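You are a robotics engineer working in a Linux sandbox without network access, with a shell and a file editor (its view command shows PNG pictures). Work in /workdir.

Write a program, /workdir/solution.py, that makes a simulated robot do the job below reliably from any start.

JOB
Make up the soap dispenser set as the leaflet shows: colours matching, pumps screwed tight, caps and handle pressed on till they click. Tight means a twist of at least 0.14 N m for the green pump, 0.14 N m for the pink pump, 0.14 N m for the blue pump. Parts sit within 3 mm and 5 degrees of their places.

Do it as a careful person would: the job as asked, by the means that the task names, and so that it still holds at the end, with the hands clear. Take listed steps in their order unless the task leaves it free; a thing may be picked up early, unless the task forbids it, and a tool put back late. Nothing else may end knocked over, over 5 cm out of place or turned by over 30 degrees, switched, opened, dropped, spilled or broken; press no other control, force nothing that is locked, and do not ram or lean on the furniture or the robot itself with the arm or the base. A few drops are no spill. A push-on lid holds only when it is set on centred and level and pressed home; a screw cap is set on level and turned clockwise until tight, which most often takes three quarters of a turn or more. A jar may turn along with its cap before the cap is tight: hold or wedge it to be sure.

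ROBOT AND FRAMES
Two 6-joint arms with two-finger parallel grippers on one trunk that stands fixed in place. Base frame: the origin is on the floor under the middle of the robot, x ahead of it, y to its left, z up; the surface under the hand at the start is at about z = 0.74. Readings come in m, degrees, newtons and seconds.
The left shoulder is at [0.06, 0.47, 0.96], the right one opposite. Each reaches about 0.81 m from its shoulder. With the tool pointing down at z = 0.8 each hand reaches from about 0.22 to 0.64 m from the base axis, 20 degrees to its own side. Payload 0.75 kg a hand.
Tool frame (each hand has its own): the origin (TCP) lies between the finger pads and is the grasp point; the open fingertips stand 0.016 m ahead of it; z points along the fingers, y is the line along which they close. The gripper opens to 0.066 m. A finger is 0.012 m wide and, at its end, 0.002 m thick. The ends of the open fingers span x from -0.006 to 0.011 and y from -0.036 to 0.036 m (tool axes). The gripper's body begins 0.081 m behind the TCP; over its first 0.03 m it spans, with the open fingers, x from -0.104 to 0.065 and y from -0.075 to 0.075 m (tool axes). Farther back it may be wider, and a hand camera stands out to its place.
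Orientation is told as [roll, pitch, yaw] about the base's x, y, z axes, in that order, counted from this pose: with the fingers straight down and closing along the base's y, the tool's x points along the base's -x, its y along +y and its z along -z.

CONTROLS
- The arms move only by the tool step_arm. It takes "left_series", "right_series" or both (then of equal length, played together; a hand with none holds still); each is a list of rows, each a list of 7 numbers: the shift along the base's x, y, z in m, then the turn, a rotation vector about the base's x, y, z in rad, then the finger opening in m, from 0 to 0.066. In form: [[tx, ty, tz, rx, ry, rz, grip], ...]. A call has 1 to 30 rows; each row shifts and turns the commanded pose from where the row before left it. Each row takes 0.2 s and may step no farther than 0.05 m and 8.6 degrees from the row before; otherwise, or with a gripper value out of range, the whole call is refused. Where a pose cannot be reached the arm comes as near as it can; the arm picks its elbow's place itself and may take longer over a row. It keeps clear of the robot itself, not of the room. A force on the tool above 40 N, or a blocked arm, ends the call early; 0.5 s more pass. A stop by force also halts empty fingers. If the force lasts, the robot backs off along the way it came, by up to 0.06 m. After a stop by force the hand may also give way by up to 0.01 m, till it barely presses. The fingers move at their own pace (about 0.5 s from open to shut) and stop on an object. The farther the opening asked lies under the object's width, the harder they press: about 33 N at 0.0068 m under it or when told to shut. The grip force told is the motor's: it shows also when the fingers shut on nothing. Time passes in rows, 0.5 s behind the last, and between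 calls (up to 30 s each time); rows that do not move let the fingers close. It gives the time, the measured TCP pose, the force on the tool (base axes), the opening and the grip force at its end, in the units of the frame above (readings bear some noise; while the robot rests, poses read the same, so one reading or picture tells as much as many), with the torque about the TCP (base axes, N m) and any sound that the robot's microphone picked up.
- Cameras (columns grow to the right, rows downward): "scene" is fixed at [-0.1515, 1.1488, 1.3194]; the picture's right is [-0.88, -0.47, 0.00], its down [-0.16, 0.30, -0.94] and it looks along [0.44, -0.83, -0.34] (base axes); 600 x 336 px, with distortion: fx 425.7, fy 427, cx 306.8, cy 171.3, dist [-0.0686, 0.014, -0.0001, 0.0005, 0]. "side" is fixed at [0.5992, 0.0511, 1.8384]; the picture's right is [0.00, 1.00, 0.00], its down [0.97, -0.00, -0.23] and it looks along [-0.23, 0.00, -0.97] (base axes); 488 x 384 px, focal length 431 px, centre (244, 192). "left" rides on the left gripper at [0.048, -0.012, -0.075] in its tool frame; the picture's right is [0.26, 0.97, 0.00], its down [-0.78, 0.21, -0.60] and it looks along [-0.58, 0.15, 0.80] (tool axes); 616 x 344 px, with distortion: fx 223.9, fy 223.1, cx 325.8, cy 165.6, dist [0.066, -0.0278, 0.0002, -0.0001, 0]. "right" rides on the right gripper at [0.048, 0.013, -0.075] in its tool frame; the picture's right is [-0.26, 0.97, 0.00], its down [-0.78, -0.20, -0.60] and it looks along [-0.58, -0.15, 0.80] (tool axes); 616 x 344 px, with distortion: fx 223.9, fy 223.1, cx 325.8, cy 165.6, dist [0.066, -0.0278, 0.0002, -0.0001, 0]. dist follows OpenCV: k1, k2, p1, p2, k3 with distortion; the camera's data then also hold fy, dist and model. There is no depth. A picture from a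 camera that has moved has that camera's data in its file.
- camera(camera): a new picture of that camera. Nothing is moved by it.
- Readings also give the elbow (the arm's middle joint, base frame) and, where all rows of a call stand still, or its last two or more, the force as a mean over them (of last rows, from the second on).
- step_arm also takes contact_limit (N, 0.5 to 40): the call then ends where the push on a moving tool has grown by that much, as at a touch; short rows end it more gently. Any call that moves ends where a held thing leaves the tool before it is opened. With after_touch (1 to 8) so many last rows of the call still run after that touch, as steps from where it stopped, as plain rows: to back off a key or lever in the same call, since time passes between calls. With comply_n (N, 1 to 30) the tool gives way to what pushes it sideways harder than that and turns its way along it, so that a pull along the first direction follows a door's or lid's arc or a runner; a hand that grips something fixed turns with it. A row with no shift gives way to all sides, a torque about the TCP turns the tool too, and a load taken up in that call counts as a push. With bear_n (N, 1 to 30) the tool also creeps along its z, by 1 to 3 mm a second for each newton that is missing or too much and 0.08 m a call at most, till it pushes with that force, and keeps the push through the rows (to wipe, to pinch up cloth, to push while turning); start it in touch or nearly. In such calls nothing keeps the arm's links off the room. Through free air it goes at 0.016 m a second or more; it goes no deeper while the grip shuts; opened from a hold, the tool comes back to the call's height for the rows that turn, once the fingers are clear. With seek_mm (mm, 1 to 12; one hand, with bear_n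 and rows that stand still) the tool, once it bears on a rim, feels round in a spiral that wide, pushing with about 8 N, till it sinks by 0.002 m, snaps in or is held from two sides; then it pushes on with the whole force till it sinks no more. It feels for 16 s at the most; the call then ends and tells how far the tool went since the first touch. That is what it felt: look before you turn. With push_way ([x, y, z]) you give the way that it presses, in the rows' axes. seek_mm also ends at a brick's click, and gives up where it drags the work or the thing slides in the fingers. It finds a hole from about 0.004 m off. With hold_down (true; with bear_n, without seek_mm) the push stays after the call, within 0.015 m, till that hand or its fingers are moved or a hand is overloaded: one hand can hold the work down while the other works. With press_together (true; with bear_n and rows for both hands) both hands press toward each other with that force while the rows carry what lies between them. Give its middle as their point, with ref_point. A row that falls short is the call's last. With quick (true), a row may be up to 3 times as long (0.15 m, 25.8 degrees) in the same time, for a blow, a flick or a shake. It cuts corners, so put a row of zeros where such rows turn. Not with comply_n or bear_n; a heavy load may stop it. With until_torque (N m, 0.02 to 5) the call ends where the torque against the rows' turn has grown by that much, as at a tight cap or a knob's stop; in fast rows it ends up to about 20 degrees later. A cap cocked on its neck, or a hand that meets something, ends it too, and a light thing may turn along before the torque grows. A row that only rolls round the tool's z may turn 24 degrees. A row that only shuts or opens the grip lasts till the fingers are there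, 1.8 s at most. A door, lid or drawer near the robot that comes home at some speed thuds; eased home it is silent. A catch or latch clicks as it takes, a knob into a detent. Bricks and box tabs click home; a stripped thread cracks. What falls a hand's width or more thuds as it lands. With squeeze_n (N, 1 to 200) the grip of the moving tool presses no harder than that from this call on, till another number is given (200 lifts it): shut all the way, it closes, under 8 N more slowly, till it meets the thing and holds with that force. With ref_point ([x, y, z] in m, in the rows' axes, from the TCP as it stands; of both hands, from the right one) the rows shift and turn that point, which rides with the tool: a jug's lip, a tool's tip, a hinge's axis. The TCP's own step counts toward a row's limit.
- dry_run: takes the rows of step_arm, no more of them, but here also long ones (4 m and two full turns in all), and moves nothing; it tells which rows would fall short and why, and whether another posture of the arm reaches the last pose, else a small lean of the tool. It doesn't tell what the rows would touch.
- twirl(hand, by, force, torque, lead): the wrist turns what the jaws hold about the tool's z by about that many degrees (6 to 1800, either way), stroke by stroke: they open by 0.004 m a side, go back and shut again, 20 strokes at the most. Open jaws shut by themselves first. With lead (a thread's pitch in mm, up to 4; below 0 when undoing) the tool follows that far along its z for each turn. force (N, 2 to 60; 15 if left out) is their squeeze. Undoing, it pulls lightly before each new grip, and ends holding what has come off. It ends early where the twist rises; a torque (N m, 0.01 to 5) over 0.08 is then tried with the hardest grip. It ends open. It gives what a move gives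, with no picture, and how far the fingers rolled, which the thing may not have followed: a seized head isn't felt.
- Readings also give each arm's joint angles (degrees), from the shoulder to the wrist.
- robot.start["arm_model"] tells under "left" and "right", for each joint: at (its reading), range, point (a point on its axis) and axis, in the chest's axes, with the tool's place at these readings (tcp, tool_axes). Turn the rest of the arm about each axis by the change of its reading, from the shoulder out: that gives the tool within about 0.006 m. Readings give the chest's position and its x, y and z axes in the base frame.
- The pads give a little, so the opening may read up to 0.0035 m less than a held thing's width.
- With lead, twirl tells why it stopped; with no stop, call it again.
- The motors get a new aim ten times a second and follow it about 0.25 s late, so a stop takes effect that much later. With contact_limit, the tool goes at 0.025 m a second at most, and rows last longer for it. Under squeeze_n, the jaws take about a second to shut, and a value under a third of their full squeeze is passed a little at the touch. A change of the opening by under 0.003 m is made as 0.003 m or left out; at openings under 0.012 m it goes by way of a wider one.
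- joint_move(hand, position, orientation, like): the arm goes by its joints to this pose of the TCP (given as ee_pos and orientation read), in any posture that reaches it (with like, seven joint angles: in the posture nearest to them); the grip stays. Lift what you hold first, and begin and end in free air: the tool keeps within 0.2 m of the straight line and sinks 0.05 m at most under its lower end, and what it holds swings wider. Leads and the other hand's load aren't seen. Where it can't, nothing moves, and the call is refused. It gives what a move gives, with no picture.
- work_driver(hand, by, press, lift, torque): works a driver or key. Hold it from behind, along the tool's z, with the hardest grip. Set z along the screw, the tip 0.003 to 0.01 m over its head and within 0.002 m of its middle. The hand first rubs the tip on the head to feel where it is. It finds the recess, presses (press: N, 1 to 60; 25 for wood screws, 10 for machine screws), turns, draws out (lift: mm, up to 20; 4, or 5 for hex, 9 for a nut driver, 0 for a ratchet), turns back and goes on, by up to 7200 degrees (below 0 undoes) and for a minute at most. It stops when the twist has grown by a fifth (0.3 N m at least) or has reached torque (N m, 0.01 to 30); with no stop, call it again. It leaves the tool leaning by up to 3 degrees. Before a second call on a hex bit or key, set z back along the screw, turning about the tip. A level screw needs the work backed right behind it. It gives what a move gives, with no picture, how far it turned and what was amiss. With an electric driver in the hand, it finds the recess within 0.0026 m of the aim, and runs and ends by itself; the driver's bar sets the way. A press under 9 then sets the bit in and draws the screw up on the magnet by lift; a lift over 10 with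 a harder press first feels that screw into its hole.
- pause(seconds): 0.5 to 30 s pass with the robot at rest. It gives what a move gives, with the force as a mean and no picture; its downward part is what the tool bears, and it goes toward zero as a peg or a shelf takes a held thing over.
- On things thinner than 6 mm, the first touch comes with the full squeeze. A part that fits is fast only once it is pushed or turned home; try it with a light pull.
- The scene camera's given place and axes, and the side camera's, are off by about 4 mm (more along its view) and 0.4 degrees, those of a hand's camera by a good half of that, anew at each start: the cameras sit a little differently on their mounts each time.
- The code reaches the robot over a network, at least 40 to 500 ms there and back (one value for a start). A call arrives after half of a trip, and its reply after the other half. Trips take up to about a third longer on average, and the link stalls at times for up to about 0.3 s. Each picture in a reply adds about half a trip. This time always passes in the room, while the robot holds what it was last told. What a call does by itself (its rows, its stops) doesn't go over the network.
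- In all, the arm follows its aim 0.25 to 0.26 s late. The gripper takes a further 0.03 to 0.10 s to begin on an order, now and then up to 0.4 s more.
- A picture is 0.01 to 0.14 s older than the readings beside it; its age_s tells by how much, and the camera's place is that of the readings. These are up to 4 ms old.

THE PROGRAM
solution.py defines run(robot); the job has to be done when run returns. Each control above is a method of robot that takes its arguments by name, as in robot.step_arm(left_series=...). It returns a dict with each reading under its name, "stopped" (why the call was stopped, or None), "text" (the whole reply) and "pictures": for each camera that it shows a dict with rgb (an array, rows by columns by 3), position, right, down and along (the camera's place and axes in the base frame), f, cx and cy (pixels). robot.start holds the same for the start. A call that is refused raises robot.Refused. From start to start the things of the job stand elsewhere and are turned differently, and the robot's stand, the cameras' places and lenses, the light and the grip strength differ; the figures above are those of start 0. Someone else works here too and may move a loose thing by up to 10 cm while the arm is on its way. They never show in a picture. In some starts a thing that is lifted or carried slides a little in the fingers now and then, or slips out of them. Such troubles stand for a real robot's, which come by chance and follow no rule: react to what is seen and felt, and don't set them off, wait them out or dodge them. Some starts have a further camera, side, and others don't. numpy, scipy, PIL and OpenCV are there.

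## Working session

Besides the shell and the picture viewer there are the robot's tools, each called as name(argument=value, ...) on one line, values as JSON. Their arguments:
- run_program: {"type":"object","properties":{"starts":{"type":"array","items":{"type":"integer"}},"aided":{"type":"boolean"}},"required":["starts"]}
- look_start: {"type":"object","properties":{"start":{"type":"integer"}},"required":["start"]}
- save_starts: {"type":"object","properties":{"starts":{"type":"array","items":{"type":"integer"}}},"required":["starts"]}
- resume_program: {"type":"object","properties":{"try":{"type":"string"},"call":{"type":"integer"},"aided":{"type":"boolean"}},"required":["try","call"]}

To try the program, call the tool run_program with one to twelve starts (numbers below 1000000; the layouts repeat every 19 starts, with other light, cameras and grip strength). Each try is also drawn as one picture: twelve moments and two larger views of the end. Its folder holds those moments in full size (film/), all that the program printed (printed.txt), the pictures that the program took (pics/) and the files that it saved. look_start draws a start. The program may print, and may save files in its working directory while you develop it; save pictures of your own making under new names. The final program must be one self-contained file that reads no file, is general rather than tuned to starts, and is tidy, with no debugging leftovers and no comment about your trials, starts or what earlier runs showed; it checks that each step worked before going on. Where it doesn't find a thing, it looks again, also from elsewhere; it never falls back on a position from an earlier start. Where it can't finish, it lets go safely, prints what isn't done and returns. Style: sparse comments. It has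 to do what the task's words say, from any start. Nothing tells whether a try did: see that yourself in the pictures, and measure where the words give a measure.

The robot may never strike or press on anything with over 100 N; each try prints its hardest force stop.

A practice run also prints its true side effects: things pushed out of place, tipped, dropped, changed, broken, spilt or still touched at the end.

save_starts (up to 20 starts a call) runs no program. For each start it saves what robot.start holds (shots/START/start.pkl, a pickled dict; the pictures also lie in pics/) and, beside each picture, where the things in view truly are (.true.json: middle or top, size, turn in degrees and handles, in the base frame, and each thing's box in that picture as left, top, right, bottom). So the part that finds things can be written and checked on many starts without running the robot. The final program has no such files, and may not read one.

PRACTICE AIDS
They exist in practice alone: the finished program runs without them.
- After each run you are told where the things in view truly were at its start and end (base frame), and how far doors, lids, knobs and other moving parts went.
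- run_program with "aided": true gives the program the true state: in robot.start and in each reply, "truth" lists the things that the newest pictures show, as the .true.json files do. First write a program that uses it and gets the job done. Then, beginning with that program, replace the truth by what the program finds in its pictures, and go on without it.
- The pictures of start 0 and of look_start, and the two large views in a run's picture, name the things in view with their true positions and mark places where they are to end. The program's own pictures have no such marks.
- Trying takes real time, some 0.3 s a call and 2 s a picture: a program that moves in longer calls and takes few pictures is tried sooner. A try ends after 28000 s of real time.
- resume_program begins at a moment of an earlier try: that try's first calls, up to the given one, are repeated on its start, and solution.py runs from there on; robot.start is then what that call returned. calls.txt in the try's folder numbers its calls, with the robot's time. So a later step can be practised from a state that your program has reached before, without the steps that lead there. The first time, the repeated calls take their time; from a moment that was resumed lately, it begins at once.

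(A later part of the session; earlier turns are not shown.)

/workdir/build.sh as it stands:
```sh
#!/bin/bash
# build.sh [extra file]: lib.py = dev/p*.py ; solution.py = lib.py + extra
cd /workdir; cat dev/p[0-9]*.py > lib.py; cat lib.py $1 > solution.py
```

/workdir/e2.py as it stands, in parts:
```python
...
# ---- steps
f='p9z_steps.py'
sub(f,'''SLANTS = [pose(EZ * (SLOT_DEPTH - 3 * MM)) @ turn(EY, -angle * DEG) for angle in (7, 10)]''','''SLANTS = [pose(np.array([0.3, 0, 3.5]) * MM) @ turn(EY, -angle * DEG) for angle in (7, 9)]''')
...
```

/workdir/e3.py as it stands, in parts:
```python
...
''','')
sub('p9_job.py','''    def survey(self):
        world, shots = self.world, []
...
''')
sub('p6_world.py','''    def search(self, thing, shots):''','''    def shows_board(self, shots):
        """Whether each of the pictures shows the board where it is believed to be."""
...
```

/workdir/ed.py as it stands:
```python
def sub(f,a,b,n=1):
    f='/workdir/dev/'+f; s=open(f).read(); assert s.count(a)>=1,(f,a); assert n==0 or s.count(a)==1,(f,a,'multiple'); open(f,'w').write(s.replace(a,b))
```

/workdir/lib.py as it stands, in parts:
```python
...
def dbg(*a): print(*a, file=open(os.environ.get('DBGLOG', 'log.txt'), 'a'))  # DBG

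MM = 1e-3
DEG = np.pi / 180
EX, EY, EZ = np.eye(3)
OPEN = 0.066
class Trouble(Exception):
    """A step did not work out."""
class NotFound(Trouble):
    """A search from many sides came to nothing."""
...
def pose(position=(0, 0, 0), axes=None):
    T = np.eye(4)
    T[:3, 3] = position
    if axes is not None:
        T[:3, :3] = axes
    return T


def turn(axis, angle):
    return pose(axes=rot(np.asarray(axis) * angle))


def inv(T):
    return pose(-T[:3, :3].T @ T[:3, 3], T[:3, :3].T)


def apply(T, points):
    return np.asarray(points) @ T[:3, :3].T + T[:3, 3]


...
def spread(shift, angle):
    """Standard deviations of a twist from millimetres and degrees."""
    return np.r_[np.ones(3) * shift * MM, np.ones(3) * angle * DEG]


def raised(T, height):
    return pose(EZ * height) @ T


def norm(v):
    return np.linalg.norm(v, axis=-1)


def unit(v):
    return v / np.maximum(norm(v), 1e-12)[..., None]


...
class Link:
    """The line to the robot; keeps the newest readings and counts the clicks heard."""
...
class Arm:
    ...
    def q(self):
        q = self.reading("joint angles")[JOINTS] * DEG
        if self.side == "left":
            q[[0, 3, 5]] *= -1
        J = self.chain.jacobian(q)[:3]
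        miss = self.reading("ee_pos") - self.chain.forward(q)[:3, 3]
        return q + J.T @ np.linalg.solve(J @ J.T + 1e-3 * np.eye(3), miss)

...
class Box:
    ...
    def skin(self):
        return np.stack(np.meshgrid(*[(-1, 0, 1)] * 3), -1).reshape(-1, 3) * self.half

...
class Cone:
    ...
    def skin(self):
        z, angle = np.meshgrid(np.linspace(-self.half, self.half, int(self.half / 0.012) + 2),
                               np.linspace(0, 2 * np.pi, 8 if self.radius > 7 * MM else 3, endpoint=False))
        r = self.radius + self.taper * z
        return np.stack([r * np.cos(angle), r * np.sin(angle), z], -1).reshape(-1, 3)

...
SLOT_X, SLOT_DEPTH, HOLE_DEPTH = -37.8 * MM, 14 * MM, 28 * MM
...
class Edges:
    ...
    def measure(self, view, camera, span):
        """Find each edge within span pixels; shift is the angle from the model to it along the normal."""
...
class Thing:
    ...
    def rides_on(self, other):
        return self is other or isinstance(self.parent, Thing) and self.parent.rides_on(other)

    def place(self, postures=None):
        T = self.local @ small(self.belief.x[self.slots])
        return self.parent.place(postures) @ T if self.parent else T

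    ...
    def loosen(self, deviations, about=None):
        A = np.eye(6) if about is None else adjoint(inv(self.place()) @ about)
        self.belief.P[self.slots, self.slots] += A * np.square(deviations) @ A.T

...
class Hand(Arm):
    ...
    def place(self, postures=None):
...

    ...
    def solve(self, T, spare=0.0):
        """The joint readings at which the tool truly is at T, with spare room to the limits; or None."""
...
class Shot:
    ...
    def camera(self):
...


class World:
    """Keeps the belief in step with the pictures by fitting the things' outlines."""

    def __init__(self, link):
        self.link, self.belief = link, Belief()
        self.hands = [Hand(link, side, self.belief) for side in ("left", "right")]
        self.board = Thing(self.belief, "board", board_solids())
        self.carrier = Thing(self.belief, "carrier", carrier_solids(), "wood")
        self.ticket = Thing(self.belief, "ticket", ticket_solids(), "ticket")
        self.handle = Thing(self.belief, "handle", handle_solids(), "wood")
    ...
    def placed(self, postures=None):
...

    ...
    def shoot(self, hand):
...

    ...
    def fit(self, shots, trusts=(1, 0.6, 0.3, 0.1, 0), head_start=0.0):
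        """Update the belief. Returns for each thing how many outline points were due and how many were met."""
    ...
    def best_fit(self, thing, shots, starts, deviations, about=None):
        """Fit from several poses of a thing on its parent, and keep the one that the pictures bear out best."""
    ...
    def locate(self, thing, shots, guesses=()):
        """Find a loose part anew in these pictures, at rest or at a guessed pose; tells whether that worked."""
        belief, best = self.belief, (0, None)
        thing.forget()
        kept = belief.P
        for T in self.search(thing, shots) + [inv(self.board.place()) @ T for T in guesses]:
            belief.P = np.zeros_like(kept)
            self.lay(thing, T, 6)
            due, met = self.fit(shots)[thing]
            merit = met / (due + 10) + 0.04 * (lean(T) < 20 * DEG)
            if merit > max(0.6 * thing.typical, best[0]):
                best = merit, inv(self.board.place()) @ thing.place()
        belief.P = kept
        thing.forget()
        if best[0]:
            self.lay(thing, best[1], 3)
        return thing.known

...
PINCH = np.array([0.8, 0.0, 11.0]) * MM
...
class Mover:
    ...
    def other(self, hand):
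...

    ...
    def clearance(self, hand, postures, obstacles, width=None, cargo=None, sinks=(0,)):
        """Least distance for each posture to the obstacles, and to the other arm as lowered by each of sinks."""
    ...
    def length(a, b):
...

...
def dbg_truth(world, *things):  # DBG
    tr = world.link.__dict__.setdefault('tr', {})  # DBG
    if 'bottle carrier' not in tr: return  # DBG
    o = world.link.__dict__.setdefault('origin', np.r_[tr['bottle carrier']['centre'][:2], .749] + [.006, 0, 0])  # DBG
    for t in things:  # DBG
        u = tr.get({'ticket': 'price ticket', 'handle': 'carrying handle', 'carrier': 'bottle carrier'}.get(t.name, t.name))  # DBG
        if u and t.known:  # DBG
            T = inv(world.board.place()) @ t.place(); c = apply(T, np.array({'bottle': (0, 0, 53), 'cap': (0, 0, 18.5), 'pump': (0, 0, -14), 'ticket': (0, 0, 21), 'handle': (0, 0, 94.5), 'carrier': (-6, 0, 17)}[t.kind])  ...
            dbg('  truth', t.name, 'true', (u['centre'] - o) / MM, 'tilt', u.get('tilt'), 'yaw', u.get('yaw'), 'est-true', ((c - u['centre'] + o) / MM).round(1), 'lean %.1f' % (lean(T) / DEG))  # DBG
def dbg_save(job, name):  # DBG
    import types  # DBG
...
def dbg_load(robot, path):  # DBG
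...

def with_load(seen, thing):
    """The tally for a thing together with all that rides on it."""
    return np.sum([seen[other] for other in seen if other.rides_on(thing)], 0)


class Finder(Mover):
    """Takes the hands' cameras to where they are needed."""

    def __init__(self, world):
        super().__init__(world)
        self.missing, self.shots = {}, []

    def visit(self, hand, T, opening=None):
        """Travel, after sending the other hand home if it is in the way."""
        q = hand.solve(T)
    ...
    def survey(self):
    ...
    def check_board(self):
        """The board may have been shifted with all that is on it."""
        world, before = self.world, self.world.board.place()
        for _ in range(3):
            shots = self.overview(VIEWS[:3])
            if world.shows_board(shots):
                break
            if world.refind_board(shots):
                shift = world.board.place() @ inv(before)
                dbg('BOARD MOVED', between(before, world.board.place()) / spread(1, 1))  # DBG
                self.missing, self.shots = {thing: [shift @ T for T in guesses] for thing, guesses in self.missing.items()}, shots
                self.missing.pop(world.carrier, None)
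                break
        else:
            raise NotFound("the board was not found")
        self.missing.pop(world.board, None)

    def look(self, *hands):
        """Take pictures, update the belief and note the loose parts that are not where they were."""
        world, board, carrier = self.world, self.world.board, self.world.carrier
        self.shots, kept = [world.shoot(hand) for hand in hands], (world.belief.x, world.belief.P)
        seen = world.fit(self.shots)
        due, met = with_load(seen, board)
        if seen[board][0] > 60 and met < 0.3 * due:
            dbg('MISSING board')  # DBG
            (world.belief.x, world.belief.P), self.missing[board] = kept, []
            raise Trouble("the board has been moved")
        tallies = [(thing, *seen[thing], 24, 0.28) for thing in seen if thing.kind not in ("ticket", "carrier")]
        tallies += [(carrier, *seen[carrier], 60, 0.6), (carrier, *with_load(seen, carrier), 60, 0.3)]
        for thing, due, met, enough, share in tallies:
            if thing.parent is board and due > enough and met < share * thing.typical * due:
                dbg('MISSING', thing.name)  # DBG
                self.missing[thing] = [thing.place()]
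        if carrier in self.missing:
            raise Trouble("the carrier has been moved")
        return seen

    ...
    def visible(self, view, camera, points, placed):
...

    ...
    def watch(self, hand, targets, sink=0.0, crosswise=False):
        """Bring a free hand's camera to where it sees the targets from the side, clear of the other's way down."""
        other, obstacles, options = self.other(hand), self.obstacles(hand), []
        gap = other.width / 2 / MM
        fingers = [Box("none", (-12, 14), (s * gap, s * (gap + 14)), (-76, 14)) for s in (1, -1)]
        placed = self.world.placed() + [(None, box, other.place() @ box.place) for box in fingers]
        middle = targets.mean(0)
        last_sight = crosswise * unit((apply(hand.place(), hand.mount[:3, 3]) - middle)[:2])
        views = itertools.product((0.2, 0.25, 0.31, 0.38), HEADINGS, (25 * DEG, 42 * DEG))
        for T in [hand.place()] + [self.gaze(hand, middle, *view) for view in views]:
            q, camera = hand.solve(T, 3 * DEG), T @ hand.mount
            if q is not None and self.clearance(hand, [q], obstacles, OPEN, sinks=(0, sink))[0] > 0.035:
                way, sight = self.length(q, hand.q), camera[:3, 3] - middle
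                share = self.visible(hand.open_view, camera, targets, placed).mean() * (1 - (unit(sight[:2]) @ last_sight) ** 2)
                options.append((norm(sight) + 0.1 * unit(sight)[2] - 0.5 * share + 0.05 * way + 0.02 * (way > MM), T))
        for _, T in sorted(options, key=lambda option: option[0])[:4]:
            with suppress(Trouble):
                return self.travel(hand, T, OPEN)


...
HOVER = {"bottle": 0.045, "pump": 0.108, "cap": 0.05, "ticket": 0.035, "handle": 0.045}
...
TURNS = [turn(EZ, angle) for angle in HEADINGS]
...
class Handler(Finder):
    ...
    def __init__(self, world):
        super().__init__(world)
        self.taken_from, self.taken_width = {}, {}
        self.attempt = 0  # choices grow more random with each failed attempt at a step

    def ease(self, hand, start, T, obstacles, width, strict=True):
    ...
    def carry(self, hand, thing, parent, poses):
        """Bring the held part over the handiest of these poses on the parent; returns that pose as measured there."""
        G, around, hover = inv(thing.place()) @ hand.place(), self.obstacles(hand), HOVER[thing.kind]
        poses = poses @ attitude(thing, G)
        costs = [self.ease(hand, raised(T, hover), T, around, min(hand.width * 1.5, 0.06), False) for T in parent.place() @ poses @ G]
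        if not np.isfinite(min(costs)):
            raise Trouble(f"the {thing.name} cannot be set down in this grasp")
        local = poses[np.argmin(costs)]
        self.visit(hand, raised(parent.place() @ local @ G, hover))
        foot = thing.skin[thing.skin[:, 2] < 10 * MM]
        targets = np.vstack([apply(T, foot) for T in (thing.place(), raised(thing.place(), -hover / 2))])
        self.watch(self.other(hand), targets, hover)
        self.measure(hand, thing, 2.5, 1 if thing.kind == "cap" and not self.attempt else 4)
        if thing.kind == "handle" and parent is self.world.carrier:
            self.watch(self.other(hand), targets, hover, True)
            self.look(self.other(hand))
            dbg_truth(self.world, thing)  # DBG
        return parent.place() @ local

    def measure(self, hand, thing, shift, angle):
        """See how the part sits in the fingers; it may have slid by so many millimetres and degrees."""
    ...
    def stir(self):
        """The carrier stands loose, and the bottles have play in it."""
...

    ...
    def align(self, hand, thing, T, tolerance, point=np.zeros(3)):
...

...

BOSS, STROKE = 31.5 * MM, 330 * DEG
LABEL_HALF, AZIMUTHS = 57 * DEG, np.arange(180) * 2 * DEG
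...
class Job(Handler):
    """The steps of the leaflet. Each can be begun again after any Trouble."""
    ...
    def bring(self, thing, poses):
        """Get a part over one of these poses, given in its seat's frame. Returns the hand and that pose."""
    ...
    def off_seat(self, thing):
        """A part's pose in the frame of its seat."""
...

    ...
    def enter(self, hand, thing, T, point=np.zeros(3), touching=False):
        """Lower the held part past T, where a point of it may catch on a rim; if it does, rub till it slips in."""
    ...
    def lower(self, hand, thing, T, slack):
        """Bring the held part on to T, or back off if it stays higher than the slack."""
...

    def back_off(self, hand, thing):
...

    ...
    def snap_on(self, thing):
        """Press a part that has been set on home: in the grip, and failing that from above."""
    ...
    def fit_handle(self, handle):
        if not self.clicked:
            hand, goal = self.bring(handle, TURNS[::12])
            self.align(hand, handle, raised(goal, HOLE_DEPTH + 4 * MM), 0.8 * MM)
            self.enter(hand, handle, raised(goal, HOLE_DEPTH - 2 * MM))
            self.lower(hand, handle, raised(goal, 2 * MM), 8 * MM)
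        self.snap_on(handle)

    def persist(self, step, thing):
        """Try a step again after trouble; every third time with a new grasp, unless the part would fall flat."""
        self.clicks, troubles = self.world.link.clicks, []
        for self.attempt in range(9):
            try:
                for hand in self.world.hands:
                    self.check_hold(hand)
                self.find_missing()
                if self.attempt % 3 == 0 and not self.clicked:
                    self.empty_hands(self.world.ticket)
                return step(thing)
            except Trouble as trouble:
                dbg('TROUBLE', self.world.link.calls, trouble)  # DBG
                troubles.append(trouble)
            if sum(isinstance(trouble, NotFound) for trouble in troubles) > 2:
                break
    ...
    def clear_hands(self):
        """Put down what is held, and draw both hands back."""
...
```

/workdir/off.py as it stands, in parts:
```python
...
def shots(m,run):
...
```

```bash
cd /workdir; cat > e4.py <<'EOF'
from ed import sub
sub('p9_job.py', """        self.missing, self.shots = {}, []

    def visit""", """        self.missing, self.shots = {}, []
        self.attempt = 0  # choices grow more random with each failed attempt at a step

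    def visit""")
sub('p9_job.py', """        self.taken_from, self.taken_width = {}, {}
        self.attempt = 0  # choices grow more random with each failed attempt at a step
""", """        self.taken_from, self.taken_width = {}, {}
""")
sub('p9_job.py', """            raise NotFound("the board was not found")
        self.missing.pop(world.board, None)
""", """            raise NotFound("the board was not found")
        self.missing.pop(world.board, None)
        if world.carrier in self.missing:
            self.shots = shots
""")
sub('p9_job.py', """        if carrier in self.missing:
            raise Trouble("the carrier has been moved")""", """        if carrier in self.missing:
            world.belief.x, world.belief.P = kept
            raise Trouble("the carrier has been moved")""")
sub('p6_world.py', """            due, met = self.fit(shots)[thing]
            merit""", """            due, met = with_load(self.fit(shots), thing)
            merit""")
sub('p9_job.py', '''def with_load(seen, thing):
    """The tally for a thing together with all that rides on it."""
    return np.sum([seen[other] for other in seen if other.rides_on(thing)], 0)


''', '')
sub('p6_world.py', '''class World:
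''', '''def with_load(seen, thing):
    """The tally of outline points for a thing together with all that rides on it."""
    return np.sum([seen[other] for other in seen if other.rides_on(thing)], 0)


class World:
''')
sub('p9_job.py', """        last_sight = crosswise * unit((apply(hand.place(), hand.mount[:3, 3]) - middle)[:2])
""", """        across = unit(np.cross(EZ, apply(hand.place(), hand.mount[:3, 3]) - middle))
""")
sub('p9_job.py', """            if q is not None and self.clearance(hand, [q], obstacles, OPEN, sinks=(0, sink))[0] > 0.035:
                way, sight = self.length(q, hand.q), camera[:3, 3] - middle
                share = self.visible(hand.open_view, camera, targets, placed).mean() * (1 - (unit(sight[:2]) @ last_sight) ** 2)
                options.append((norm(sight) + 0.1 * unit(sight)[2] - 0.5 * share + 0.05 * way + 0.02 * (way > MM), T))
""", """            if q is not None and q[2] > 32 * DEG and self.clearance(hand, [q], obstacles, OPEN, sinks=(0, sink))[0] > 0.035:
                way, sight = self.length(q, hand.q), camera[:3, 3] - middle
                worth = 1.5 * abs(unit(sight) @ across) if crosswise else 0.5
                cost = norm(sight) + 0.1 * unit(sight)[2] + 0.05 * way + 0.02 * (way > MM) + self.random.uniform(0, 0.04 * self.attempt)
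                options.append((cost - worth * self.visible(hand.open_view, camera, targets, placed).mean(), T))
""")
EOF
python3 e4.py; ./build.sh; cat > t67.py <<'EOF'
import os,sys,glob,copy; os.environ['DBGLOG']='/tmp/dbg%d.txt'%os.getpid()
from lib import *
import lib
lib.dbg_fit=lambda *a:None
for p in sorted(glob.glob('runs/hd/*'))[int(sys.argv[1])::2]:
    job=dbg_load(None,p[5:]); w=job.world; t=w.handle; hand=t.parent; o=job.other(hand)
    foot=t.skin[t.skin[:,2]<.01]; targets=np.vstack([apply(T,foot) for T in (t.place(),raised(t.place(),-.022))]); out=[]
    def travel(h,T,op):
        s=(T@h.mount)[:3,3]-targets.mean(0); out.append('(hd %d el %d d %d q2 %d vis %.2f)'%(np.arctan2(s[1],s[0])/DEG,np.arcsin(unit(s)[2])/DEG,norm(s)/MM,h.solve(T)[2]/DEG,job.visible(h.open_view,T@h.mount,targets,w.placed()).mean()))
    job.travel=travel; travel(o,o.place(),0); job.watch(o,targets,.045); job.watch(o,targets,.045,True)
    print(p[8:-4],hand.side,*out,flush=True)
EOF
(python3 t67.py 0 & python3 t67.py 1; wait)
```

```text
036_start104 left (hd -60 el 26 d 249 q2 64 vis 0.17) (hd -60 el 26 d 249 q2 64 vis 0.17) (hd -105 el 26 d 309 q2 128 vis 0.25)
036_start119 left (hd -30 el 26 d 251 q2 65 vis 0.42) (hd -30 el 26 d 249 q2 65 vis 0.50) (hd -135 el 26 d 379 q2 165 vis 0.33)
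036_start90 left (hd -139 el 23 d 339 q2 135 vis 0.25) (hd -139 el 23 d 339 q2 135 vis 0.25) (hd -60 el 43 d 379 q2 49 vis 0.42)
036_start93 left (hd -149 el 26 d 250 q2 102 vis 0.17) (hd -149 el 26 d 250 q2 102 vis 0.17) (hd -105 el 26 d 309 q2 114 vis 0.25)
036_start91 left (hd -29 el 26 d 250 q2 55 vis 0.33) (hd -29 el 26 d 250 q2 55 vis 0.33) (hd -105 el 26 d 309 q2 149 vis 0.33)
036_start95 left (hd -140 el 23 d 343 q2 126 vis 0.25) (hd -140 el 23 d 343 q2 126 vis 0.25) (hd -60 el 26 d 309 q2 56 vis 0.25)
036_start94 left (hd -139 el 24 d 337 q2 135 vis 0.25) (hd -135 el 26 d 309 q2 134 vis 0.25) (hd -60 el 26 d 309 q2 66 vis 0.25)
036_start97 left (hd -30 el 26 d 252 q2 32 vis 0.50) (hd -30 el 26 d 252 q2 32 vis 0.50) (hd -120 el 43 d 379 q2 127 vis 0.42)
036_start96 left (hd -104 el 26 d 250 q2 134 vis 0.25) (hd -104 el 26 d 250 q2 134 vis 0.25) (hd 165 el 26 d 379 q2 77 vis 0.33)
036_start99 left (hd -44 el 26 d 253 q2 43 vis 0.25) (hd -44 el 26 d 253 q2 43 vis 0.25) (hd -105 el 26 d 309 q2 131 vis 0.25)
036_start98 left (hd -29 el 26 d 248 q2 52 vis 0.50) (hd -29 el 26 d 248 q2 52 vis 0.50) (hd -105 el 26 d 249 q2 144 vis 0.25)
039_start203 left (hd -44 el 26 d 251 q2 41 vis 0.33) (hd -44 el 26 d 251 q2 41 vis 0.33) (hd -105 el 26 d 309 q2 130 vis 0.25)
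039_start207 left (hd -149 el 26 d 251 q2 102 vis 0.17) (hd -149 el 26 d 251 q2 102 vis 0.17) (hd 180 el 26 d 310 q2 61 vis 0.33)
039_start200 left (hd -29 el 25 d 247 q2 34 vis 0.42) (hd -29 el 25 d 247 q2 34 vis 0.42) (hd -105 el 26 d 310 q2 145 vis 0.25)
041_start213 left (hd -45 el 25 d 249 q2 40 vis 0.33) (hd -45 el 25 d 249 q2 40 vis 0.33) (hd -105 el 26 d 309 q2 129 vis 0.25)
039_start206 left (hd -30 el 27 d 253 q2 56 vis 0.33) (hd -30 el 27 d 253 q2 56 vis 0.33) (hd -105 el 26 d 309 q2 151 vis 0.25)
041_start215 left (hd -29 el 43 d 248 q2 30 vis 0.42) (hd -45 el 26 d 249 q2 46 vis 0.25) (hd -105 el 26 d 249 q2 130 vis 0.25)
041_start212 left (hd -30 el 26 d 248 q2 52 vis 0.50) (hd -30 el 26 d 248 q2 52 vis 0.50) (hd -105 el 26 d 309 q2 149 vis 0.33)
041_start217 left (hd -45 el 27 d 254 q2 28 vis 0.33) (hd -105 el 26 d 309 q2 130 vis 0.25) (hd -105 el 26 d 309 q2 130 vis 0.25)
041_start219 left (hd -29 el 26 d 249 q2 38 vis 0.33) (hd -29 el 26 d 250 q2 38 vis 0.33) (hd -105 el 26 d 309 q2 144 vis 0.25)
041_start214 left (hd -14 el 26 d 248 q2 37 vis 0.42) (hd -14 el 26 d 248 q2 37 vis 0.42) (hd -105 el 26 d 250 q2 150 vis 0.25)
041_start221 left (hd -149 el 26 d 250 q2 123 vis 0.33) (hd -149 el 26 d 250 q2 123 vis 0.33) (hd 165 el 26 d 309 q2 69 vis 0.33)
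041_start216 left (hd 150 el 26 d 312 q2 55 vis 0.42) (hd 150 el 26 d 312 q2 55 vis 0.42) (hd -105 el 26 d 249 q2 125 vis 0.25)
041_start218 left (hd -59 el 25 d 250 q2 61 vis 0.17) (hd -59 el 25 d 250 q2 61 vis 0.17) (hd -105 el 26 d 309 q2 127 vis 0.25)
041_start220 left (hd -30 el 25 d 253 q2 37 vis 0.33) (hd -30 el 25 d 253 q2 37 vis 0.33) (hd -105 el 26 d 309 q2 144 vis 0.42)
041_start222 left (hd -45 el 26 d 249 q2 45 vis 0.33) (hd -45 el 26 d 249 q2 45 vis 0.33) (hd -105 el 26 d 309 q2 130 vis 0.25)
Traceback (most recent call last):
  File "/workdir/t67.py", line 10, in <module>
    job.travel=travel; travel(o,o.place(),0); job.watch(o,targets,.045); job.watch(o,targets,.045,True)
                       ~~~~~~^^^^^^^^^^^^^^^
  File "/workdir/t67.py", line 9, in travel
    s=(T@h.mount)[:3,3]-targets.mean(0); out.append('(hd %d el %d d %d q2 %d vis %.2f)'%(np.arctan2(s[1],s[0])/DEG,np.arcsin(unit(s)[2])/DEG,norm(s)/MM,h.solve(T)[2]/DEG,job.visible(h.open_view,T@h.mount,targets,w.placed()).mean()))
                                                                                                                                                        ~~~~~~~~~~^^^
TypeError: 'NoneType' object is not subscriptable
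```

```bash
cd /workdir; cat > e5.py <<'EOF'
from ed import sub
sub('p9_job.py', """        foot = thing.skin[thing.skin[:, 2] < 10 * MM]
        targets = np.vstack([apply(T, foot) for T in (thing.place(), raised(thing.place(), -hover / 2))])
        self.watch(self.other(hand), targets, hover)
        self.measure(hand, thing, 2.5, 1 if thing.kind == "cap" and not self.attempt else 4)
        if thing.kind == "handle" and parent is self.world.carrier:
            self.watch(self.other(hand), targets, hover, True)
            self.look(self.other(hand))
            dbg_truth(self.world, thing)  # DBG
        return parent.place() @ local
""", """        self.watch_foot(hand, thing)
        self.measure(hand, thing, 2.5, 1 if thing.kind == "cap" and not self.attempt else 4)
        return parent.place() @ local

    def watch_foot(self, hand, thing, crosswise=False):
        foot, hover = apply(thing.place(), thing.skin[thing.skin[:, 2] < 10 * MM]), HOVER[thing.kind]
        self.watch(self.other(hand), np.vstack([foot, foot - EZ * hover / 2]), hover, crosswise)
""")
sub('p9z_steps.py', """            hand, goal = self.bring(handle, TURNS[::12])
            self.align(hand, handle, raised(goal, HOLE_DEPTH + 4 * MM), 0.8 * MM)
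            self.enter(hand, handle, raised(goal, HOLE_DEPTH - 2 * MM))
            self.lower(hand, handle, raised(goal, 2 * MM), 8 * MM)
        self.snap_on(handle)
""", '''            hand, goal = self.bring(handle, TURNS[::12])
            local = inv(self.world.carrier.place()) @ goal
            self.watch_foot(hand, handle, crosswise=True)
            self.see_legs(handle, self.shots + [self.world.shoot(self.other(hand))])
            goal = self.world.carrier.place() @ local
            self.align(hand, handle, raised(goal, HOLE_DEPTH + 4 * MM), 0.8 * MM)
            self.enter(hand, handle, raised(goal, HOLE_DEPTH - 2 * MM))
            self.lower(hand, handle, raised(goal, 2 * MM), 8 * MM)
            self.see_legs(handle, [self.world.shoot(each) for each in self.world.hands])
            if abs(self.off_seat(handle)[0, 3]) > 6 * MM and not self.clicked:
                self.back_off(hand, handle)
        self.snap_on(handle)

    def see_legs(self, handle, shots):
        """Thin legs are easily taken for other edges, so the fit starts from several swings about the bar."""
        bar, local = handle.solids[0].place[:3, 3], inv(handle.parent.place()) @ handle.place()
        starts = [local @ pose(BAR) @ turn(EY, swing * DEG) @ pose(-BAR) for swing in (0, -2.5, 2.5, -5, 5)]
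        self.stir()
        seen = self.world.best_fit(handle, shots, starts, spread(1.5, (1.5, 0.6, 1.5)), handle.place() @ pose(BAR))
        dbg('legs', seen[handle], self.off_seat(handle)[:3, 3] / MM); dbg_truth(self.world, handle, self.world.carrier)  # DBG
'''.replace("bar, local = handle.solids[0].place[:3, 3], ", "local = "))
sub('p9z_steps.py', "BOSS, STROKE = 31.5 * MM, 330 * DEG", "BOSS, STROKE, BAR = 31.5 * MM, 330 * DEG, EZ * 0.18")
EOF
python3 e5.py; ./build.sh; cat > t68.py <<'EOF'
import os,sys,glob,copy; os.environ['DBGLOG']='/tmp/dbg%d.txt'%os.getpid()
from lib import *
import lib
lib.dbg_fit=lambda *a:None
for p in sorted(glob.glob('runs/hd/*'))[int(sys.argv[1])::2]:
    job=dbg_load(None,p[5:]); w=job.world; t=w.handle; hand=t.parent; job.stir(); kept=w.belief.x,w.belief.P,t.local; out=[]
    tr=job.tr[0]; rel=np.array(tr['carrying handle']['centre'])-tr['bottle carrier']['centre']
    pinch=hand.place()@pose(PINCH)
    def err(): return '%5.1f,%4.1f '%tuple(((apply(t.place(),EZ*.0945)-apply(w.carrier.place(),np.array([-6,0,17])*MM)-rel)/MM)[:2])
    def reset(a=0): w.belief.x,w.belief.P,t.local=map(np.copy,kept); t.local=t.local@pose(EZ*.18)@turn(EY,a*DEG)@pose(-EZ*.18)
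    for a in (0,3.5):
        reset(a); t.loosen(spread((2.5,.2,2.5),(2,4,2)),pinch); seen=w.fit(job.shots[:2]); out.append(err())
        t0=time.process_time(); job.see_legs(t,job.shots); out+=[err(),'|']
    print(p[8:-4].replace('start',''),*out,round(time.process_time()-t0),flush=True)
EOF
(python3 t68.py 0 & python3 t68.py 1; wait)
```

```text
036_119  -0.0,-0.5   -0.4,-0.4  |  -5.8,-0.0   -0.7,-0.3  | 9
036_104   0.5,-1.4    1.2,-2.3  |   0.1,-1.0   -0.8, 0.5  | 10
036_90   0.6, 0.3   -0.4,-0.1  |   0.2, 0.1   -0.4,-0.2  | 8
036_91  -1.5, 1.0   -0.6, 0.7  |  -1.5, 1.0   -1.3, 0.9  | 8
036_94   0.2, 0.7   -1.6,-0.1  |   0.1, 0.7   -1.6,-0.1  | 9
036_93   1.3, 0.8    1.5, 0.7  |   1.3, 0.8    3.9, 0.7  | 11
036_96   0.4, 0.4    0.5, 0.4  |   0.4, 0.3    0.5, 0.4  | 9
036_95  -0.1, 0.2   -0.5,-0.1  |  -0.4, 0.1   -0.5,-0.1  | 10
036_98   0.5, 0.4    0.9, 0.3  |   0.2, 0.4    0.9, 0.3  | 10
036_97  -0.4,-0.1   -0.1,-0.2  |  -0.4,-0.0   -0.2,-0.1  | 7
039_200  -1.1, 0.7   -0.4, 0.1  |  -1.2, 0.6   -0.4, 0.1  | 7
036_99   0.7,-1.2   -0.2,-0.5  |   0.4,-1.0   -0.2,-0.5  | 7
039_206   0.6, 0.3    1.0, 0.2  |  -0.4, 0.4    0.9, 0.2  | 10
039_203   1.2, 0.1    1.1, 0.1  |   1.1, 0.2    1.4, 0.0  | 7
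041_212  -0.0, 0.0   -0.3, 0.2  |  -0.2, 0.0   -0.4, 0.2  | 7
039_207   2.9, 0.5    0.5, 0.2  |   1.8, 0.2    2.6, 0.3  | 9
041_214  -0.7, 0.5   -0.5, 0.6  |  -1.1, 0.3   -0.8, 0.8  | 9
041_213  -0.9, 0.7   -0.8, 0.8  |  -1.0, 0.8   -0.1, 0.1  | 10
041_216  -2.5, 1.4    0.6, 0.0  |  -5.3, 2.0    0.3, 0.0  | 8
041_215   3.2, 0.5    1.2, 0.2  |   0.5,-0.1    1.2, 0.2  | 7
041_217   0.3, 0.9    0.7, 0.8  |   0.2, 1.0    0.8, 0.7  | 8
041_218  -0.4, 0.1   -0.4, 0.1  |  -0.3,-0.0   -0.2,-0.0  | 10
041_220  -0.1, 0.4    0.5, 0.4  |  -0.2, 0.4   -0.1, 0.5  | 9
041_219   0.5, 0.4    0.4, 0.4  |   0.3, 0.4    0.4, 0.4  | 7
041_222   1.1,-0.7    1.1,-0.4  |   1.1,-0.7    0.9,-0.2  | 7
041_221  -4.4, 0.5    0.6, 0.8  |  -4.4, 0.6    0.6, 0.8  | 8
041_223  -1.2, 1.2   -2.9, 2.5  |  -2.2, 2.0   -2.2, 2.0  | 4
```

```bash
cd /workdir; cat > dev/x6.py <<'EOF'

def run(robot):
    world = World(Link(robot)); job = Job(world); job.survey()
    for colour in ('green', 'blue'): job.persist(job.fit_bottle, world.bottles[colour])
    see = job.see_legs
    def once(handle, shots):
        see(handle, shots)
        if len(shots) == 3 and job.attempt < 2:
            handle.local = handle.local @ pose(BAR) @ turn(EY, (3.9, -3.9)[job.attempt] * DEG) @ pose(-BAR); dbg('SPOILT')
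    job.see_legs = once
    dbg_save(job.__class__ and type('X', (), {}) and job, 'x') if 0 else None
    try: job.persist(job.fit_handle, world.handle)
    except Trouble as e: print('FAIL', e)
    job.clear_hands()
EOF
./build.sh dev/x6.py; python3 -c "import solution"
```

```text
(no output)
```

run_program(starts=[221,223,207,93], aided=true)

```text
start 221: the program ran to its end; ended at 359 s after 141 calls; force stops 0; side effects: none; picture: runs/042_start221/film.png
truly, at the start (base frame, m): green bottle middle [0.356, 0.359, 0.802], turned 105.0 degrees; pink bottle middle [0.362, 0.189, 0.802], turned -135.0 degrees; blue bottle middle [0.446, 0.362, 0.802], turned 137.0 degrees; price ticket middle [0.56, 0.0, 0.77], turned -90.0 degrees; green pump middle [0.52, -0.22, 0.823], turned -90.0 degrees; green cap middle [0.384, -0.196, 0.767], turned -41.0 degrees; pink pump middle [0.52, -0.295, 0.823], turned -90.0 degrees; pink cap middle [0.445, -0.461, 0.767], turned 95.0 degrees; blue pump middle [0.52, -0.37, 0.823], turned -90.0 degrees; blue cap middle [0.612, -0.217, 0.767], turned -166.0 degrees; carrying handle middle [0.555, 0.25, 0.843], turned -90.0 degrees; bottle carrier middle [0.404, -0.02, 0.766], turned -90.0 degrees; pump board middle [0.485, -0.02, 0.788], turned -90.0 degrees
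truly, at the end (base frame, m): green bottle middle [0.409, 0.038, 0.808], turned 75.0 degrees; pink bottle middle [0.362, 0.189, 0.802], turned -136.0 degrees; blue bottle middle [0.409, -0.078, 0.808], turned 97.0 degrees; price ticket middle [0.56, 0.0, 0.77], turned -90.0 degrees; green pump middle [0.52, -0.22, 0.823], turned -90.0 degrees; green cap middle [0.384, -0.196, 0.767], turned -41.0 degrees; pink pump middle [0.52, -0.295, 0.823], turned -90.0 degrees; pink cap middle [0.445, -0.461, 0.767], turned 95.0 degrees; blue pump middle [0.52, -0.37, 0.823], turned -90.0 degrees; blue cap middle [0.612, -0.217, 0.767], turned -166.0 degrees; carrying handle middle [0.41, -0.02, 0.85], turned -90.0 degrees

start 223: the program ran to its end; ended at 374 s after 138 calls; force stops 0; side effects: none; picture: runs/042_start223/film.png
truly, at the start (base frame, m): green bottle middle [0.312, 0.231, 0.802], turned -34.0 degrees; pink bottle middle [0.338, 0.446, 0.802], turned -81.0 degrees; blue bottle middle [0.565, 0.336, 0.802], turned 53.0 degrees; price ticket middle [0.51, 0.05, 0.77], turned -90.0 degrees; green pump middle [0.47, -0.17, 0.823], turned -90.0 degrees; green cap middle [0.516, -0.043, 0.767], turned -116.0 degrees; pink pump middle [0.47, -0.245, 0.823], turned -90.0 degrees; pink cap middle [0.443, -0.403, 0.767], turned 124.0 degrees; blue pump middle [0.47, -0.32, 0.823], turned -90.0 degrees; blue cap middle [0.549, -0.369, 0.767], turned -92.0 degrees; carrying handle middle [0.505, 0.3, 0.843], turned -90.0 degrees; bottle carrier middle [0.354, 0.03, 0.766], turned -90.0 degrees; pump board middle [0.435, 0.03, 0.788], turned -90.0 degrees
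truly, at the end (base frame, m): green bottle middle [0.358, 0.083, 0.808], turned -34.0 degrees; pink bottle middle [0.338, 0.446, 0.802], turned -81.0 degrees; blue bottle middle [0.357, -0.033, 0.808], turned 138.0 degrees; price ticket middle [0.51, 0.05, 0.77], turned -90.0 degrees; green pump middle [0.47, -0.17, 0.823], turned -90.0 degrees; green cap middle [0.516, -0.043, 0.767], turned -116.0 degrees; pink pump middle [0.47, -0.245, 0.823], turned -90.0 degrees; pink cap middle [0.443, -0.403, 0.767], turned 124.0 degrees; blue pump middle [0.47, -0.32, 0.823], turned -90.0 degrees; blue cap middle [0.549, -0.369, 0.767], turned -92.0 degrees; carrying handle middle [0.357, 0.025, 0.85], turned -90.0 degrees

start 207: the program ran to its end; ended at 346 s after 138 calls; force stops 0; side effects: none; picture: runs/042_start207/film.png
truly, at the start (base frame, m): green bottle middle [0.486, 0.362, 0.802], turned -86.0 degrees; pink bottle middle [0.494, 0.264, 0.802], turned -97.0 degrees; blue bottle middle [0.41, 0.249, 0.802], turned -6.0 degrees; price ticket middle [0.56, 0.1, 0.77], turned -90.0 degrees; green pump middle [0.52, -0.12, 0.823], turned -90.0 degrees; green cap middle [0.346, -0.326, 0.767], turned 176.0 degrees; pink pump middle [0.52, -0.195, 0.823], turned -90.0 degrees; pink cap middle [0.635, -0.166, 0.767], turned -29.0 degrees; blue pump middle [0.52, -0.27, 0.823], turned -90.0 degrees; blue cap middle [0.442, -0.18, 0.767], turned -114.0 degrees; carrying handle middle [0.555, 0.35, 0.843], turned -90.0 degrees; bottle carrier middle [0.404, 0.08, 0.766], turned -90.0 degrees; pump board middle [0.485, 0.08, 0.788], turned -90.0 degrees
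truly, at the end (base frame, m): green bottle middle [0.409, 0.139, 0.808], turned -117.0 degrees; pink bottle middle [0.494, 0.264, 0.802], turned -97.0 degrees; blue bottle middle [0.411, 0.022, 0.808], turned -21.0 degrees; price ticket middle [0.56, 0.1, 0.77], turned -90.0 degrees; green pump middle [0.52, -0.12, 0.823], turned -90.0 degrees; green cap middle [0.346, -0.326, 0.767], turned 176.0 degrees; pink pump middle [0.52, -0.195, 0.823], turned -90.0 degrees; pink cap middle [0.635, -0.166, 0.767], turned -29.0 degrees; blue pump middle [0.52, -0.27, 0.823], turned -90.0 degrees; blue cap middle [0.442, -0.18, 0.767], turned -114.0 degrees; carrying handle middle [0.41, 0.08, 0.85], turned -90.0 degrees

start 93: the program ran to its end; ended at 379 s after 152 calls; force stops 0; side effects: none; picture: runs/042_start93/film.png
truly, at the start (base frame, m): green bottle middle [0.486, 0.362, 0.802], turned -86.0 degrees; pink bottle middle [0.494, 0.264, 0.802], turned -97.0 degrees; blue bottle middle [0.41, 0.249, 0.802], turned -6.0 degrees; price ticket middle [0.56, 0.1, 0.77], turned -90.0 degrees; green pump middle [0.52, -0.12, 0.823], turned -90.0 degrees; green cap middle [0.346, -0.326, 0.767], turned 176.0 degrees; pink pump middle [0.52, -0.195, 0.823], turned -90.0 degrees; pink cap middle [0.635, -0.166, 0.767], turned -29.0 degrees; blue pump middle [0.52, -0.27, 0.823], turned -90.0 degrees; blue cap middle [0.442, -0.18, 0.767], turned -114.0 degrees; carrying handle middle [0.555, 0.35, 0.843], turned -90.0 degrees; bottle carrier middle [0.404, 0.08, 0.766], turned -90.0 degrees; pump board middle [0.485, 0.08, 0.788], turned -90.0 degrees
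truly, at the end (base frame, m): green bottle middle [0.408, 0.141, 0.808], turned -116.0 degrees; pink bottle middle [0.494, 0.264, 0.802], turned -97.0 degrees; blue bottle middle [0.409, 0.024, 0.808], turned -21.0 degrees; price ticket middle [0.56, 0.1, 0.77], turned -90.0 degrees; green pump middle [0.52, -0.12, 0.823], turned -90.0 degrees; green cap middle [0.346, -0.326, 0.767], turned 176.0 degrees; pink pump middle [0.52, -0.195, 0.823], turned -90.0 degrees; pink cap middle [0.635, -0.166, 0.767], turned -29.0 degrees; blue pump middle [0.52, -0.27, 0.823], turned -90.0 degrees; blue cap middle [0.442, -0.18, 0.767], turned -114.0 degrees; carrying handle middle [0.409, 0.082, 0.85], turned -90.0 degrees
```

```bash
cd /workdir; for s in 221 223 207 93; do echo == $s; awk '/plan handle/{f=1} f' runs/042_start$s/log.txt | grep -E "legs|truth handle|SPOILT|TROUBLE|enter|lower|press|snap|click|confirm" | cut -c1-170; done
```

```text
== 221
  truth handle true [145. 270.  94.] tilt 0 yaw -90.0 est-true [0.1 0.7 0.5] lean 0.1
  truth handle true [  2.  -1. 145.] tilt 1 yaw -90.0 est-true [-1.5  0.7 -0.4] lean 0.3
legs (np.int64(381), np.int64(292)) [ 5.19 -1.29 43.57]
  truth handle true [  3.  -1. 144.] tilt 1 yaw -90.0 est-true [-0.2  0.2  0. ] lean 1.4
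SPOILT
enter handle [-1.34 -1.46 -2.49] [ 6.1 -8.4 -0.7]
lower handle [-0.97 -0.23  0.64] [-2.2  3.2 -0.7]
legs (np.int64(231), np.int64(166)) [14.18  1.87  3.36]
  truth handle true [  5.   0. 104.] tilt 4 yaw -90.0 est-true [ 0.7  1.  -0.5] lean 5.1
TROUBLE 100 the handle does not go in
  truth handle true [ -0.  -2. 146.] tilt 1 yaw -90.0 est-true [ 0.3  1.  -0.4] lean 0.4
legs (np.int64(385), np.int64(310)) [ 1.71 -3.07 45.24]
  truth handle true [  2.  -2. 146.] tilt 1 yaw -90.0 est-true [-0.2  0.2 -0.3] lean 0.7
SPOILT
enter handle [ 1.23 -0.39 -2.83] [ 5.6 -5.4 -1.2]
lower handle [ 0.08 -1.92  2.54] [ 5.8 -7.3  1. ]
legs (np.int64(237), np.int64(178)) [-9.8  -1.56  4.78]
  truth handle true [ -6.  -1. 105.] tilt 4 yaw -90.0 est-true [0.9 0.3 0.1] lean 3.0
TROUBLE 115 the handle does not go in
  truth handle true [ -1.  -1. 147.] tilt 1 yaw -90.0 est-true [0.2 0.2 0.2] lean 0.4
legs (np.int64(398), np.int64(319)) [-3.11 -1.78 50.06]
  truth handle true [ -2.  -2. 151.] tilt 1 yaw -90.0 est-true [-0.3  0.8 -0.4] lean 0.6
enter handle [ 0.61 -0.51 -2.09] [ 6.7 -7.4 -0.4]
enter handle [ 1.25  1.66 -6.66] [ 6.1 -5.9 -1. ]
lower handle [0.12 0.07 0.32] [ 1.  -0.7  2.5]
legs (np.int64(238), np.int64(184)) [0.82 1.28 1.38]
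  truth handle true [ -0.   0. 102.] tilt 0 yaw -90.0 est-true [-0.2  1.1 -0.1] lean 0.5
press 9 [408.81 -15.5  942.65] [-1.   1.3  9.2] 0.0166
press 16 [408.43 -15.09 942.04] [ 3.3 -3.2 19. ] 0.0166
   ! 135 ['heard: snap']
press 22 [408.34 -15.08 941.06] [ 2.9 -3.8 21.8] 0.0166
confirm handle (np.int64(90), np.int64(90)) -1.3
  truth handle true [ -0.   0. 101.] tilt 0 yaw -90.0 est-true [-0.6  0.8 -0.3] lean 0.5
== 223
  truth handle true [145. 270.  94.] tilt 0 yaw -90.0 est-true [0.4 1.3 0.4] lean 0.0
  truth handle true [ -3.  -3. 145.] tilt 1 yaw -90.0 est-true [3.2 0.7 0.1] lean 2.5
legs (np.int64(390), np.int64(300)) [-0.69  1.18 40.63]
  truth handle true [ -3.  -1. 141.] tilt 0 yaw -90.0 est-true [-0.2 -0.5  0.1] lean 0.4
SPOILT
enter handle [-0.74  2.87 -7.19] [-1.6  1.3  0.6]
lower handle [ 0.19 -0.73  0.8 ] [ 0.3 -0.9  1.7]
legs (np.int64(222), np.int64(165)) [10.41  0.79  3.2 ]
  truth handle true [  3.  -3. 103.] tilt 4 yaw -90.0 est-true [-0.8  1.3  0.5] lean 3.2
TROUBLE 96 the handle does not go in
  truth handle true [  1.  -4. 144.] tilt 1 yaw -90.0 est-true [-0.3  1.   0.3] lean 0.8
legs (np.int64(421), np.int64(327)) [ 6.34 -2.47 44.27]
  truth handle true [  1.  -4. 145.] tilt 1 yaw -90.0 est-true [ 0.8  0.1 -0.3] lean 1.1
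SPOILT
enter handle [ 3.4  -2.88  1.89] [  7.4 -11.3   3.8]
enter handle [ 1.81 -1.53  1.43] [ 2.8 -4.1  0.9]
enter handle [ 0.28  0.64 -3.49] [ 5.1 -6.6  0.2]
lower handle [ 2.05 -2.26  1.39] [-0.9  0.5  0.4]
legs (np.int64(245), np.int64(200)) [-9.45  2.77  5.32]
  truth handle true [ -9.  -4. 105.] tilt 4 yaw -90.0 est-true [2.  3.  0.7] lean 3.3
TROUBLE 112 the handle does not go in
  truth handle true [ -4.  -6. 152.] tilt 2 yaw -90.0 est-true [0.9 0.1 0.4] lean 1.8
legs (np.int64(434), np.int64(320)) [-2.54 -6.67 53.27]
  truth handle true [ -5.  -6. 153.] tilt 2 yaw -90.0 est-true [0.9 0.3 0.7] lean 2.1
enter handle [ 0.61 -0.8  -1.25] [ 6.3 -8.7  2.7]
enter handle [ 2.27 -2.7   1.47] [ 4.2 -5.1  2. ]
enter handle [-0.85  0.5  -2.15] [ 0.7 -0.6 -1.2]
enter handle [ -2.53   3.61 -10.95] [-0.7  1.8 -0.9]
lower handle [-3.68  2.81 -2.24] [-4.   6.9 -0.9]
legs (np.int64(226), np.int64(168)) [1.3  3.14 2.58]
  truth handle true [ -4.  -4. 103.] tilt 1 yaw -90.0 est-true [0.8 2.4 0.1] lean 0.9
press 9 [363.39  28.5  934.67] [ 2.5 -4.3 11.5] 0.0139
press 16 [363.19  28.8  934.57] [ 2.7 -2.8 15.2] 0.0139
   ! 131 ['heard: snap']
press 22 [363.59  29.09 933.17] [ 4.9 -6.5 22. ] 0.0139
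confirm handle (np.int64(117), np.int64(93)) -1.4
  truth handle true [ -3.  -5. 101.] tilt 0 yaw -90.0 est-true [-0.1  0.7 -0.4] lean 0.3
== 207
  truth handle true [145. 270.  94.] tilt 0 yaw -90.0 est-true [0.2 0.5 0.5] lean 0.1
  truth handle true [ -0.  -2. 144.] tilt 0 yaw -90.0 est-true [0.2 1.3 0.7] lean 0.1
legs (np.int64(453), np.int64(293)) [ 2.52 -1.71 43.81]
  truth handle true [  1.  -2. 144.] tilt 0 yaw -90.0 est-true [0.7 0.4 0.3] lean 0.4
SPOILT
enter handle [ 0.95  1.87 -7.49] [0.4 0.4 1.2]
lower handle [ 0.71  2.57 -1.6 ] [0.1 1.6 3.6]
legs (np.int64(249), np.int64(184)) [17.25  2.75  1.01]
  truth handle true [  5.   2. 101.] tilt 4 yaw -90.0 est-true [ 2.8 -0.2  0.1] lean 5.5
TROUBLE 83 the handle does not go in
  truth handle true [ -3.   0. 140.] tilt 1 yaw -90.0 est-true [2.5 0.3 0.4] lean 0.3
legs (np.int64(448), np.int64(315)) [-5.68  1.29 38.88]
  truth handle true [ -3.   1. 139.] tilt 1 yaw -90.0 est-true [ 0.2 -0.3  0.3] lean 1.8
SPOILT
enter handle [ 0.66  0.82 -5.03] [ 0.6 -1.1  1.7]
lower handle [0.74 1.09 0.76] [ 0.  -0.6  1.2]
legs (np.int64(261), np.int64(181)) [-12.26   2.3    3.07]
  truth handle true [ -5.   1. 103.] tilt 4 yaw -90.0 est-true [-0.4  1.2  0.3] lean 4.3
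TROUBLE 108 the handle does not go in
  truth handle true [  1.  -1. 148.] tilt 1 yaw -90.0 est-true [ 0.3  1.3 -0.1] lean 1.1
legs (np.int64(412), np.int64(315)) [ 0.81 -1.55 48.3 ]
  truth handle true [ -0.  -1. 149.] tilt 1 yaw -90.0 est-true [ 0.2  0.8 -0.2] lean 0.9
enter handle [ 0.44 -1.39 -1.08] [ 6.8 -6.4  2.8]
enter handle [ 1.5  -3.14 -2.55] [ 5.2 -5.8  1. ]
lower handle [-0.49 -1.42  0.12] [ 1.5 -1.8  1.5]
legs (np.int64(227), np.int64(172)) [ 5.22 -0.49  3.77]
  truth handle true [ -1.  -1. 104.] tilt 1 yaw -90.0 est-true [2.8 0.1 0.2] lean 1.9
press 9 [415.52  78.74 938.01] [-1.9  3.5  7.9] 0.0144
press 16 [415.92  78.85 937.4 ] [ 1.8 -0.5 16. ] 0.0144
   ! 131 ['heard: snap']
press 22 [415.73  79.14 932.59] [ 2.   0.4 17.6] 0.014
confirm handle (np.int64(121), np.int64(100)) -0.8
  truth handle true [ -0.   0. 101.] tilt 0 yaw -90.0 est-true [-0.6  1.   0.2] lean 0.3
== 93
  truth handle true [145. 270.  94.] tilt 0 yaw -90.0 est-true [0.4 0.8 0.5] lean 0.1
  truth handle true [  1.   0. 145.] tilt 0 yaw -90.0 est-true [-0.2  0.4 -0.7] lean 0.7
legs (np.int64(451), np.int64(346)) [ 4.49  0.08 44.05]
  truth handle true [  2.   0. 145.] tilt 0 yaw -90.0 est-true [ 0.6 -0.1 -0.5] lean 1.0
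SPOILT
enter handle [-0.03  1.36  0.94] [ 7.1 -6.8  2.6]
enter handle [-2.2   1.5  -6.66] [0.2 0.7 0.1]
lower handle [-2.63  1.37  3.25] [ 1.8 -0.9  1.6]
legs (np.int64(260), np.int64(204)) [11.17  0.83  6.16]
  truth handle true [  6.   1. 107.] tilt 5 yaw -90.0 est-true [-2.   0.6 -0.6] lean 4.1
TROUBLE 97 the handle does not go in
  truth handle true [ -2.   4. 138.] tilt 1 yaw -89.0 est-true [0.3 0.3 0.2] lean 1.5
legs (np.int64(424), np.int64(318)) [ 0.05  3.74 37.41]
  truth handle true [ -1.   4. 138.] tilt 1 yaw -89.0 est-true [-0.5  0.1 -0.1] lean 0.9
SPOILT
enter handle [ 0.76 -1.32 -3.3 ] [ 7.6 -8.1  1.4]
lower handle [ 1.53 -3.02  3.54] [ 5.8 -6.9  1. ]
legs (np.int64(238), np.int64(173)) [-12.43  -2.4    6.24]
  truth handle true [ -6.   0. 107.] tilt 4 yaw -89.0 est-true [-0.6  0.  -0.5] lean 4.0
TROUBLE 119 the handle does not go in
  truth handle true [ -0.   0. 148.] tilt 0 yaw -89.0 est-true [-0.4  0.4 -0.2] lean 0.4
legs (np.int64(438), np.int64(333)) [ 0.04 -1.95 49.82]
  truth handle true [ -1.   0. 151.] tilt 0 yaw -89.0 est-true [-0.5  0.5 -0.7] lean 0.5
enter handle [ 1.43 -0.69 -2.7 ] [ 6.  -7.9  1.9]
lower handle [ 1.5  -0.98  1.44] [ 2.8 -4.1  2.1]
legs (np.int64(226), np.int64(165)) [ 0.31 -0.55  3.25]
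  truth handle true [ -0.   2. 104.] tilt 1 yaw -89.0 est-true [-0.3 -0.3 -0.3] lean 0.3
press 9 [416.67  83.04 938.09] [ 1.4 -3.9  6.4] 0.0145
press 16 [415.46  82.83 937.47] [ 3.3 -4.2 16.3] 0.0145
press 22 [415.56  82.63 937.38] [ 1.2 -2.2 20.1] 0.0145
confirm handle (np.int64(91), np.int64(77)) -2.1
  truth handle true [ -0.   2. 102.] tilt 0 yaw -90.0 est-true [-0.5  0.7 -0.1] lean 0.3
press 10 [415.15  81.92 960.25] [ 3.6 -4.2 10.5] 0.0088
press 17 [414.75  82.11 960.12] [-0.6  0.6 12.6] 0.0088
press 23 [414.74  82.12 959.92] [-2.2  2.3 18.1] 0.0088
   ! 146 ['heard: snap']
press 28 [414.65  81.61 959.12] [ 2.2 -2.  24.2] 0.009
confirm handle (np.int64(116), np.int64(97)) -1.1
  truth handle true [ -1.   2. 101.] tilt 0 yaw -90.0 est-true [ 0.3  0.7 -0.1] lean 0.2
```

```bash
cd /workdir; python3 - <<'EOF'
from ed import sub
sub('p9z_steps.py', "if abs(self.off_seat(handle)[0, 3]) > 6 * MM and not self.clicked:", "if abs(self.off_seat(handle)[0, 3]) > 7 * MM and not self.clicked:")
EOF
./build.sh; rm -rf dev_043; cp -r dev dev_043; python3 final.py; cp solution.py final_043.py; grep -c "DBG\|dbg" solution.py; wc -l solution.py; python3 -c "import solution"
```

```text
unused local see_legs {'seen'}
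2192 lines; longest 136 ; suspicious: []
0
2192 solution.py
```

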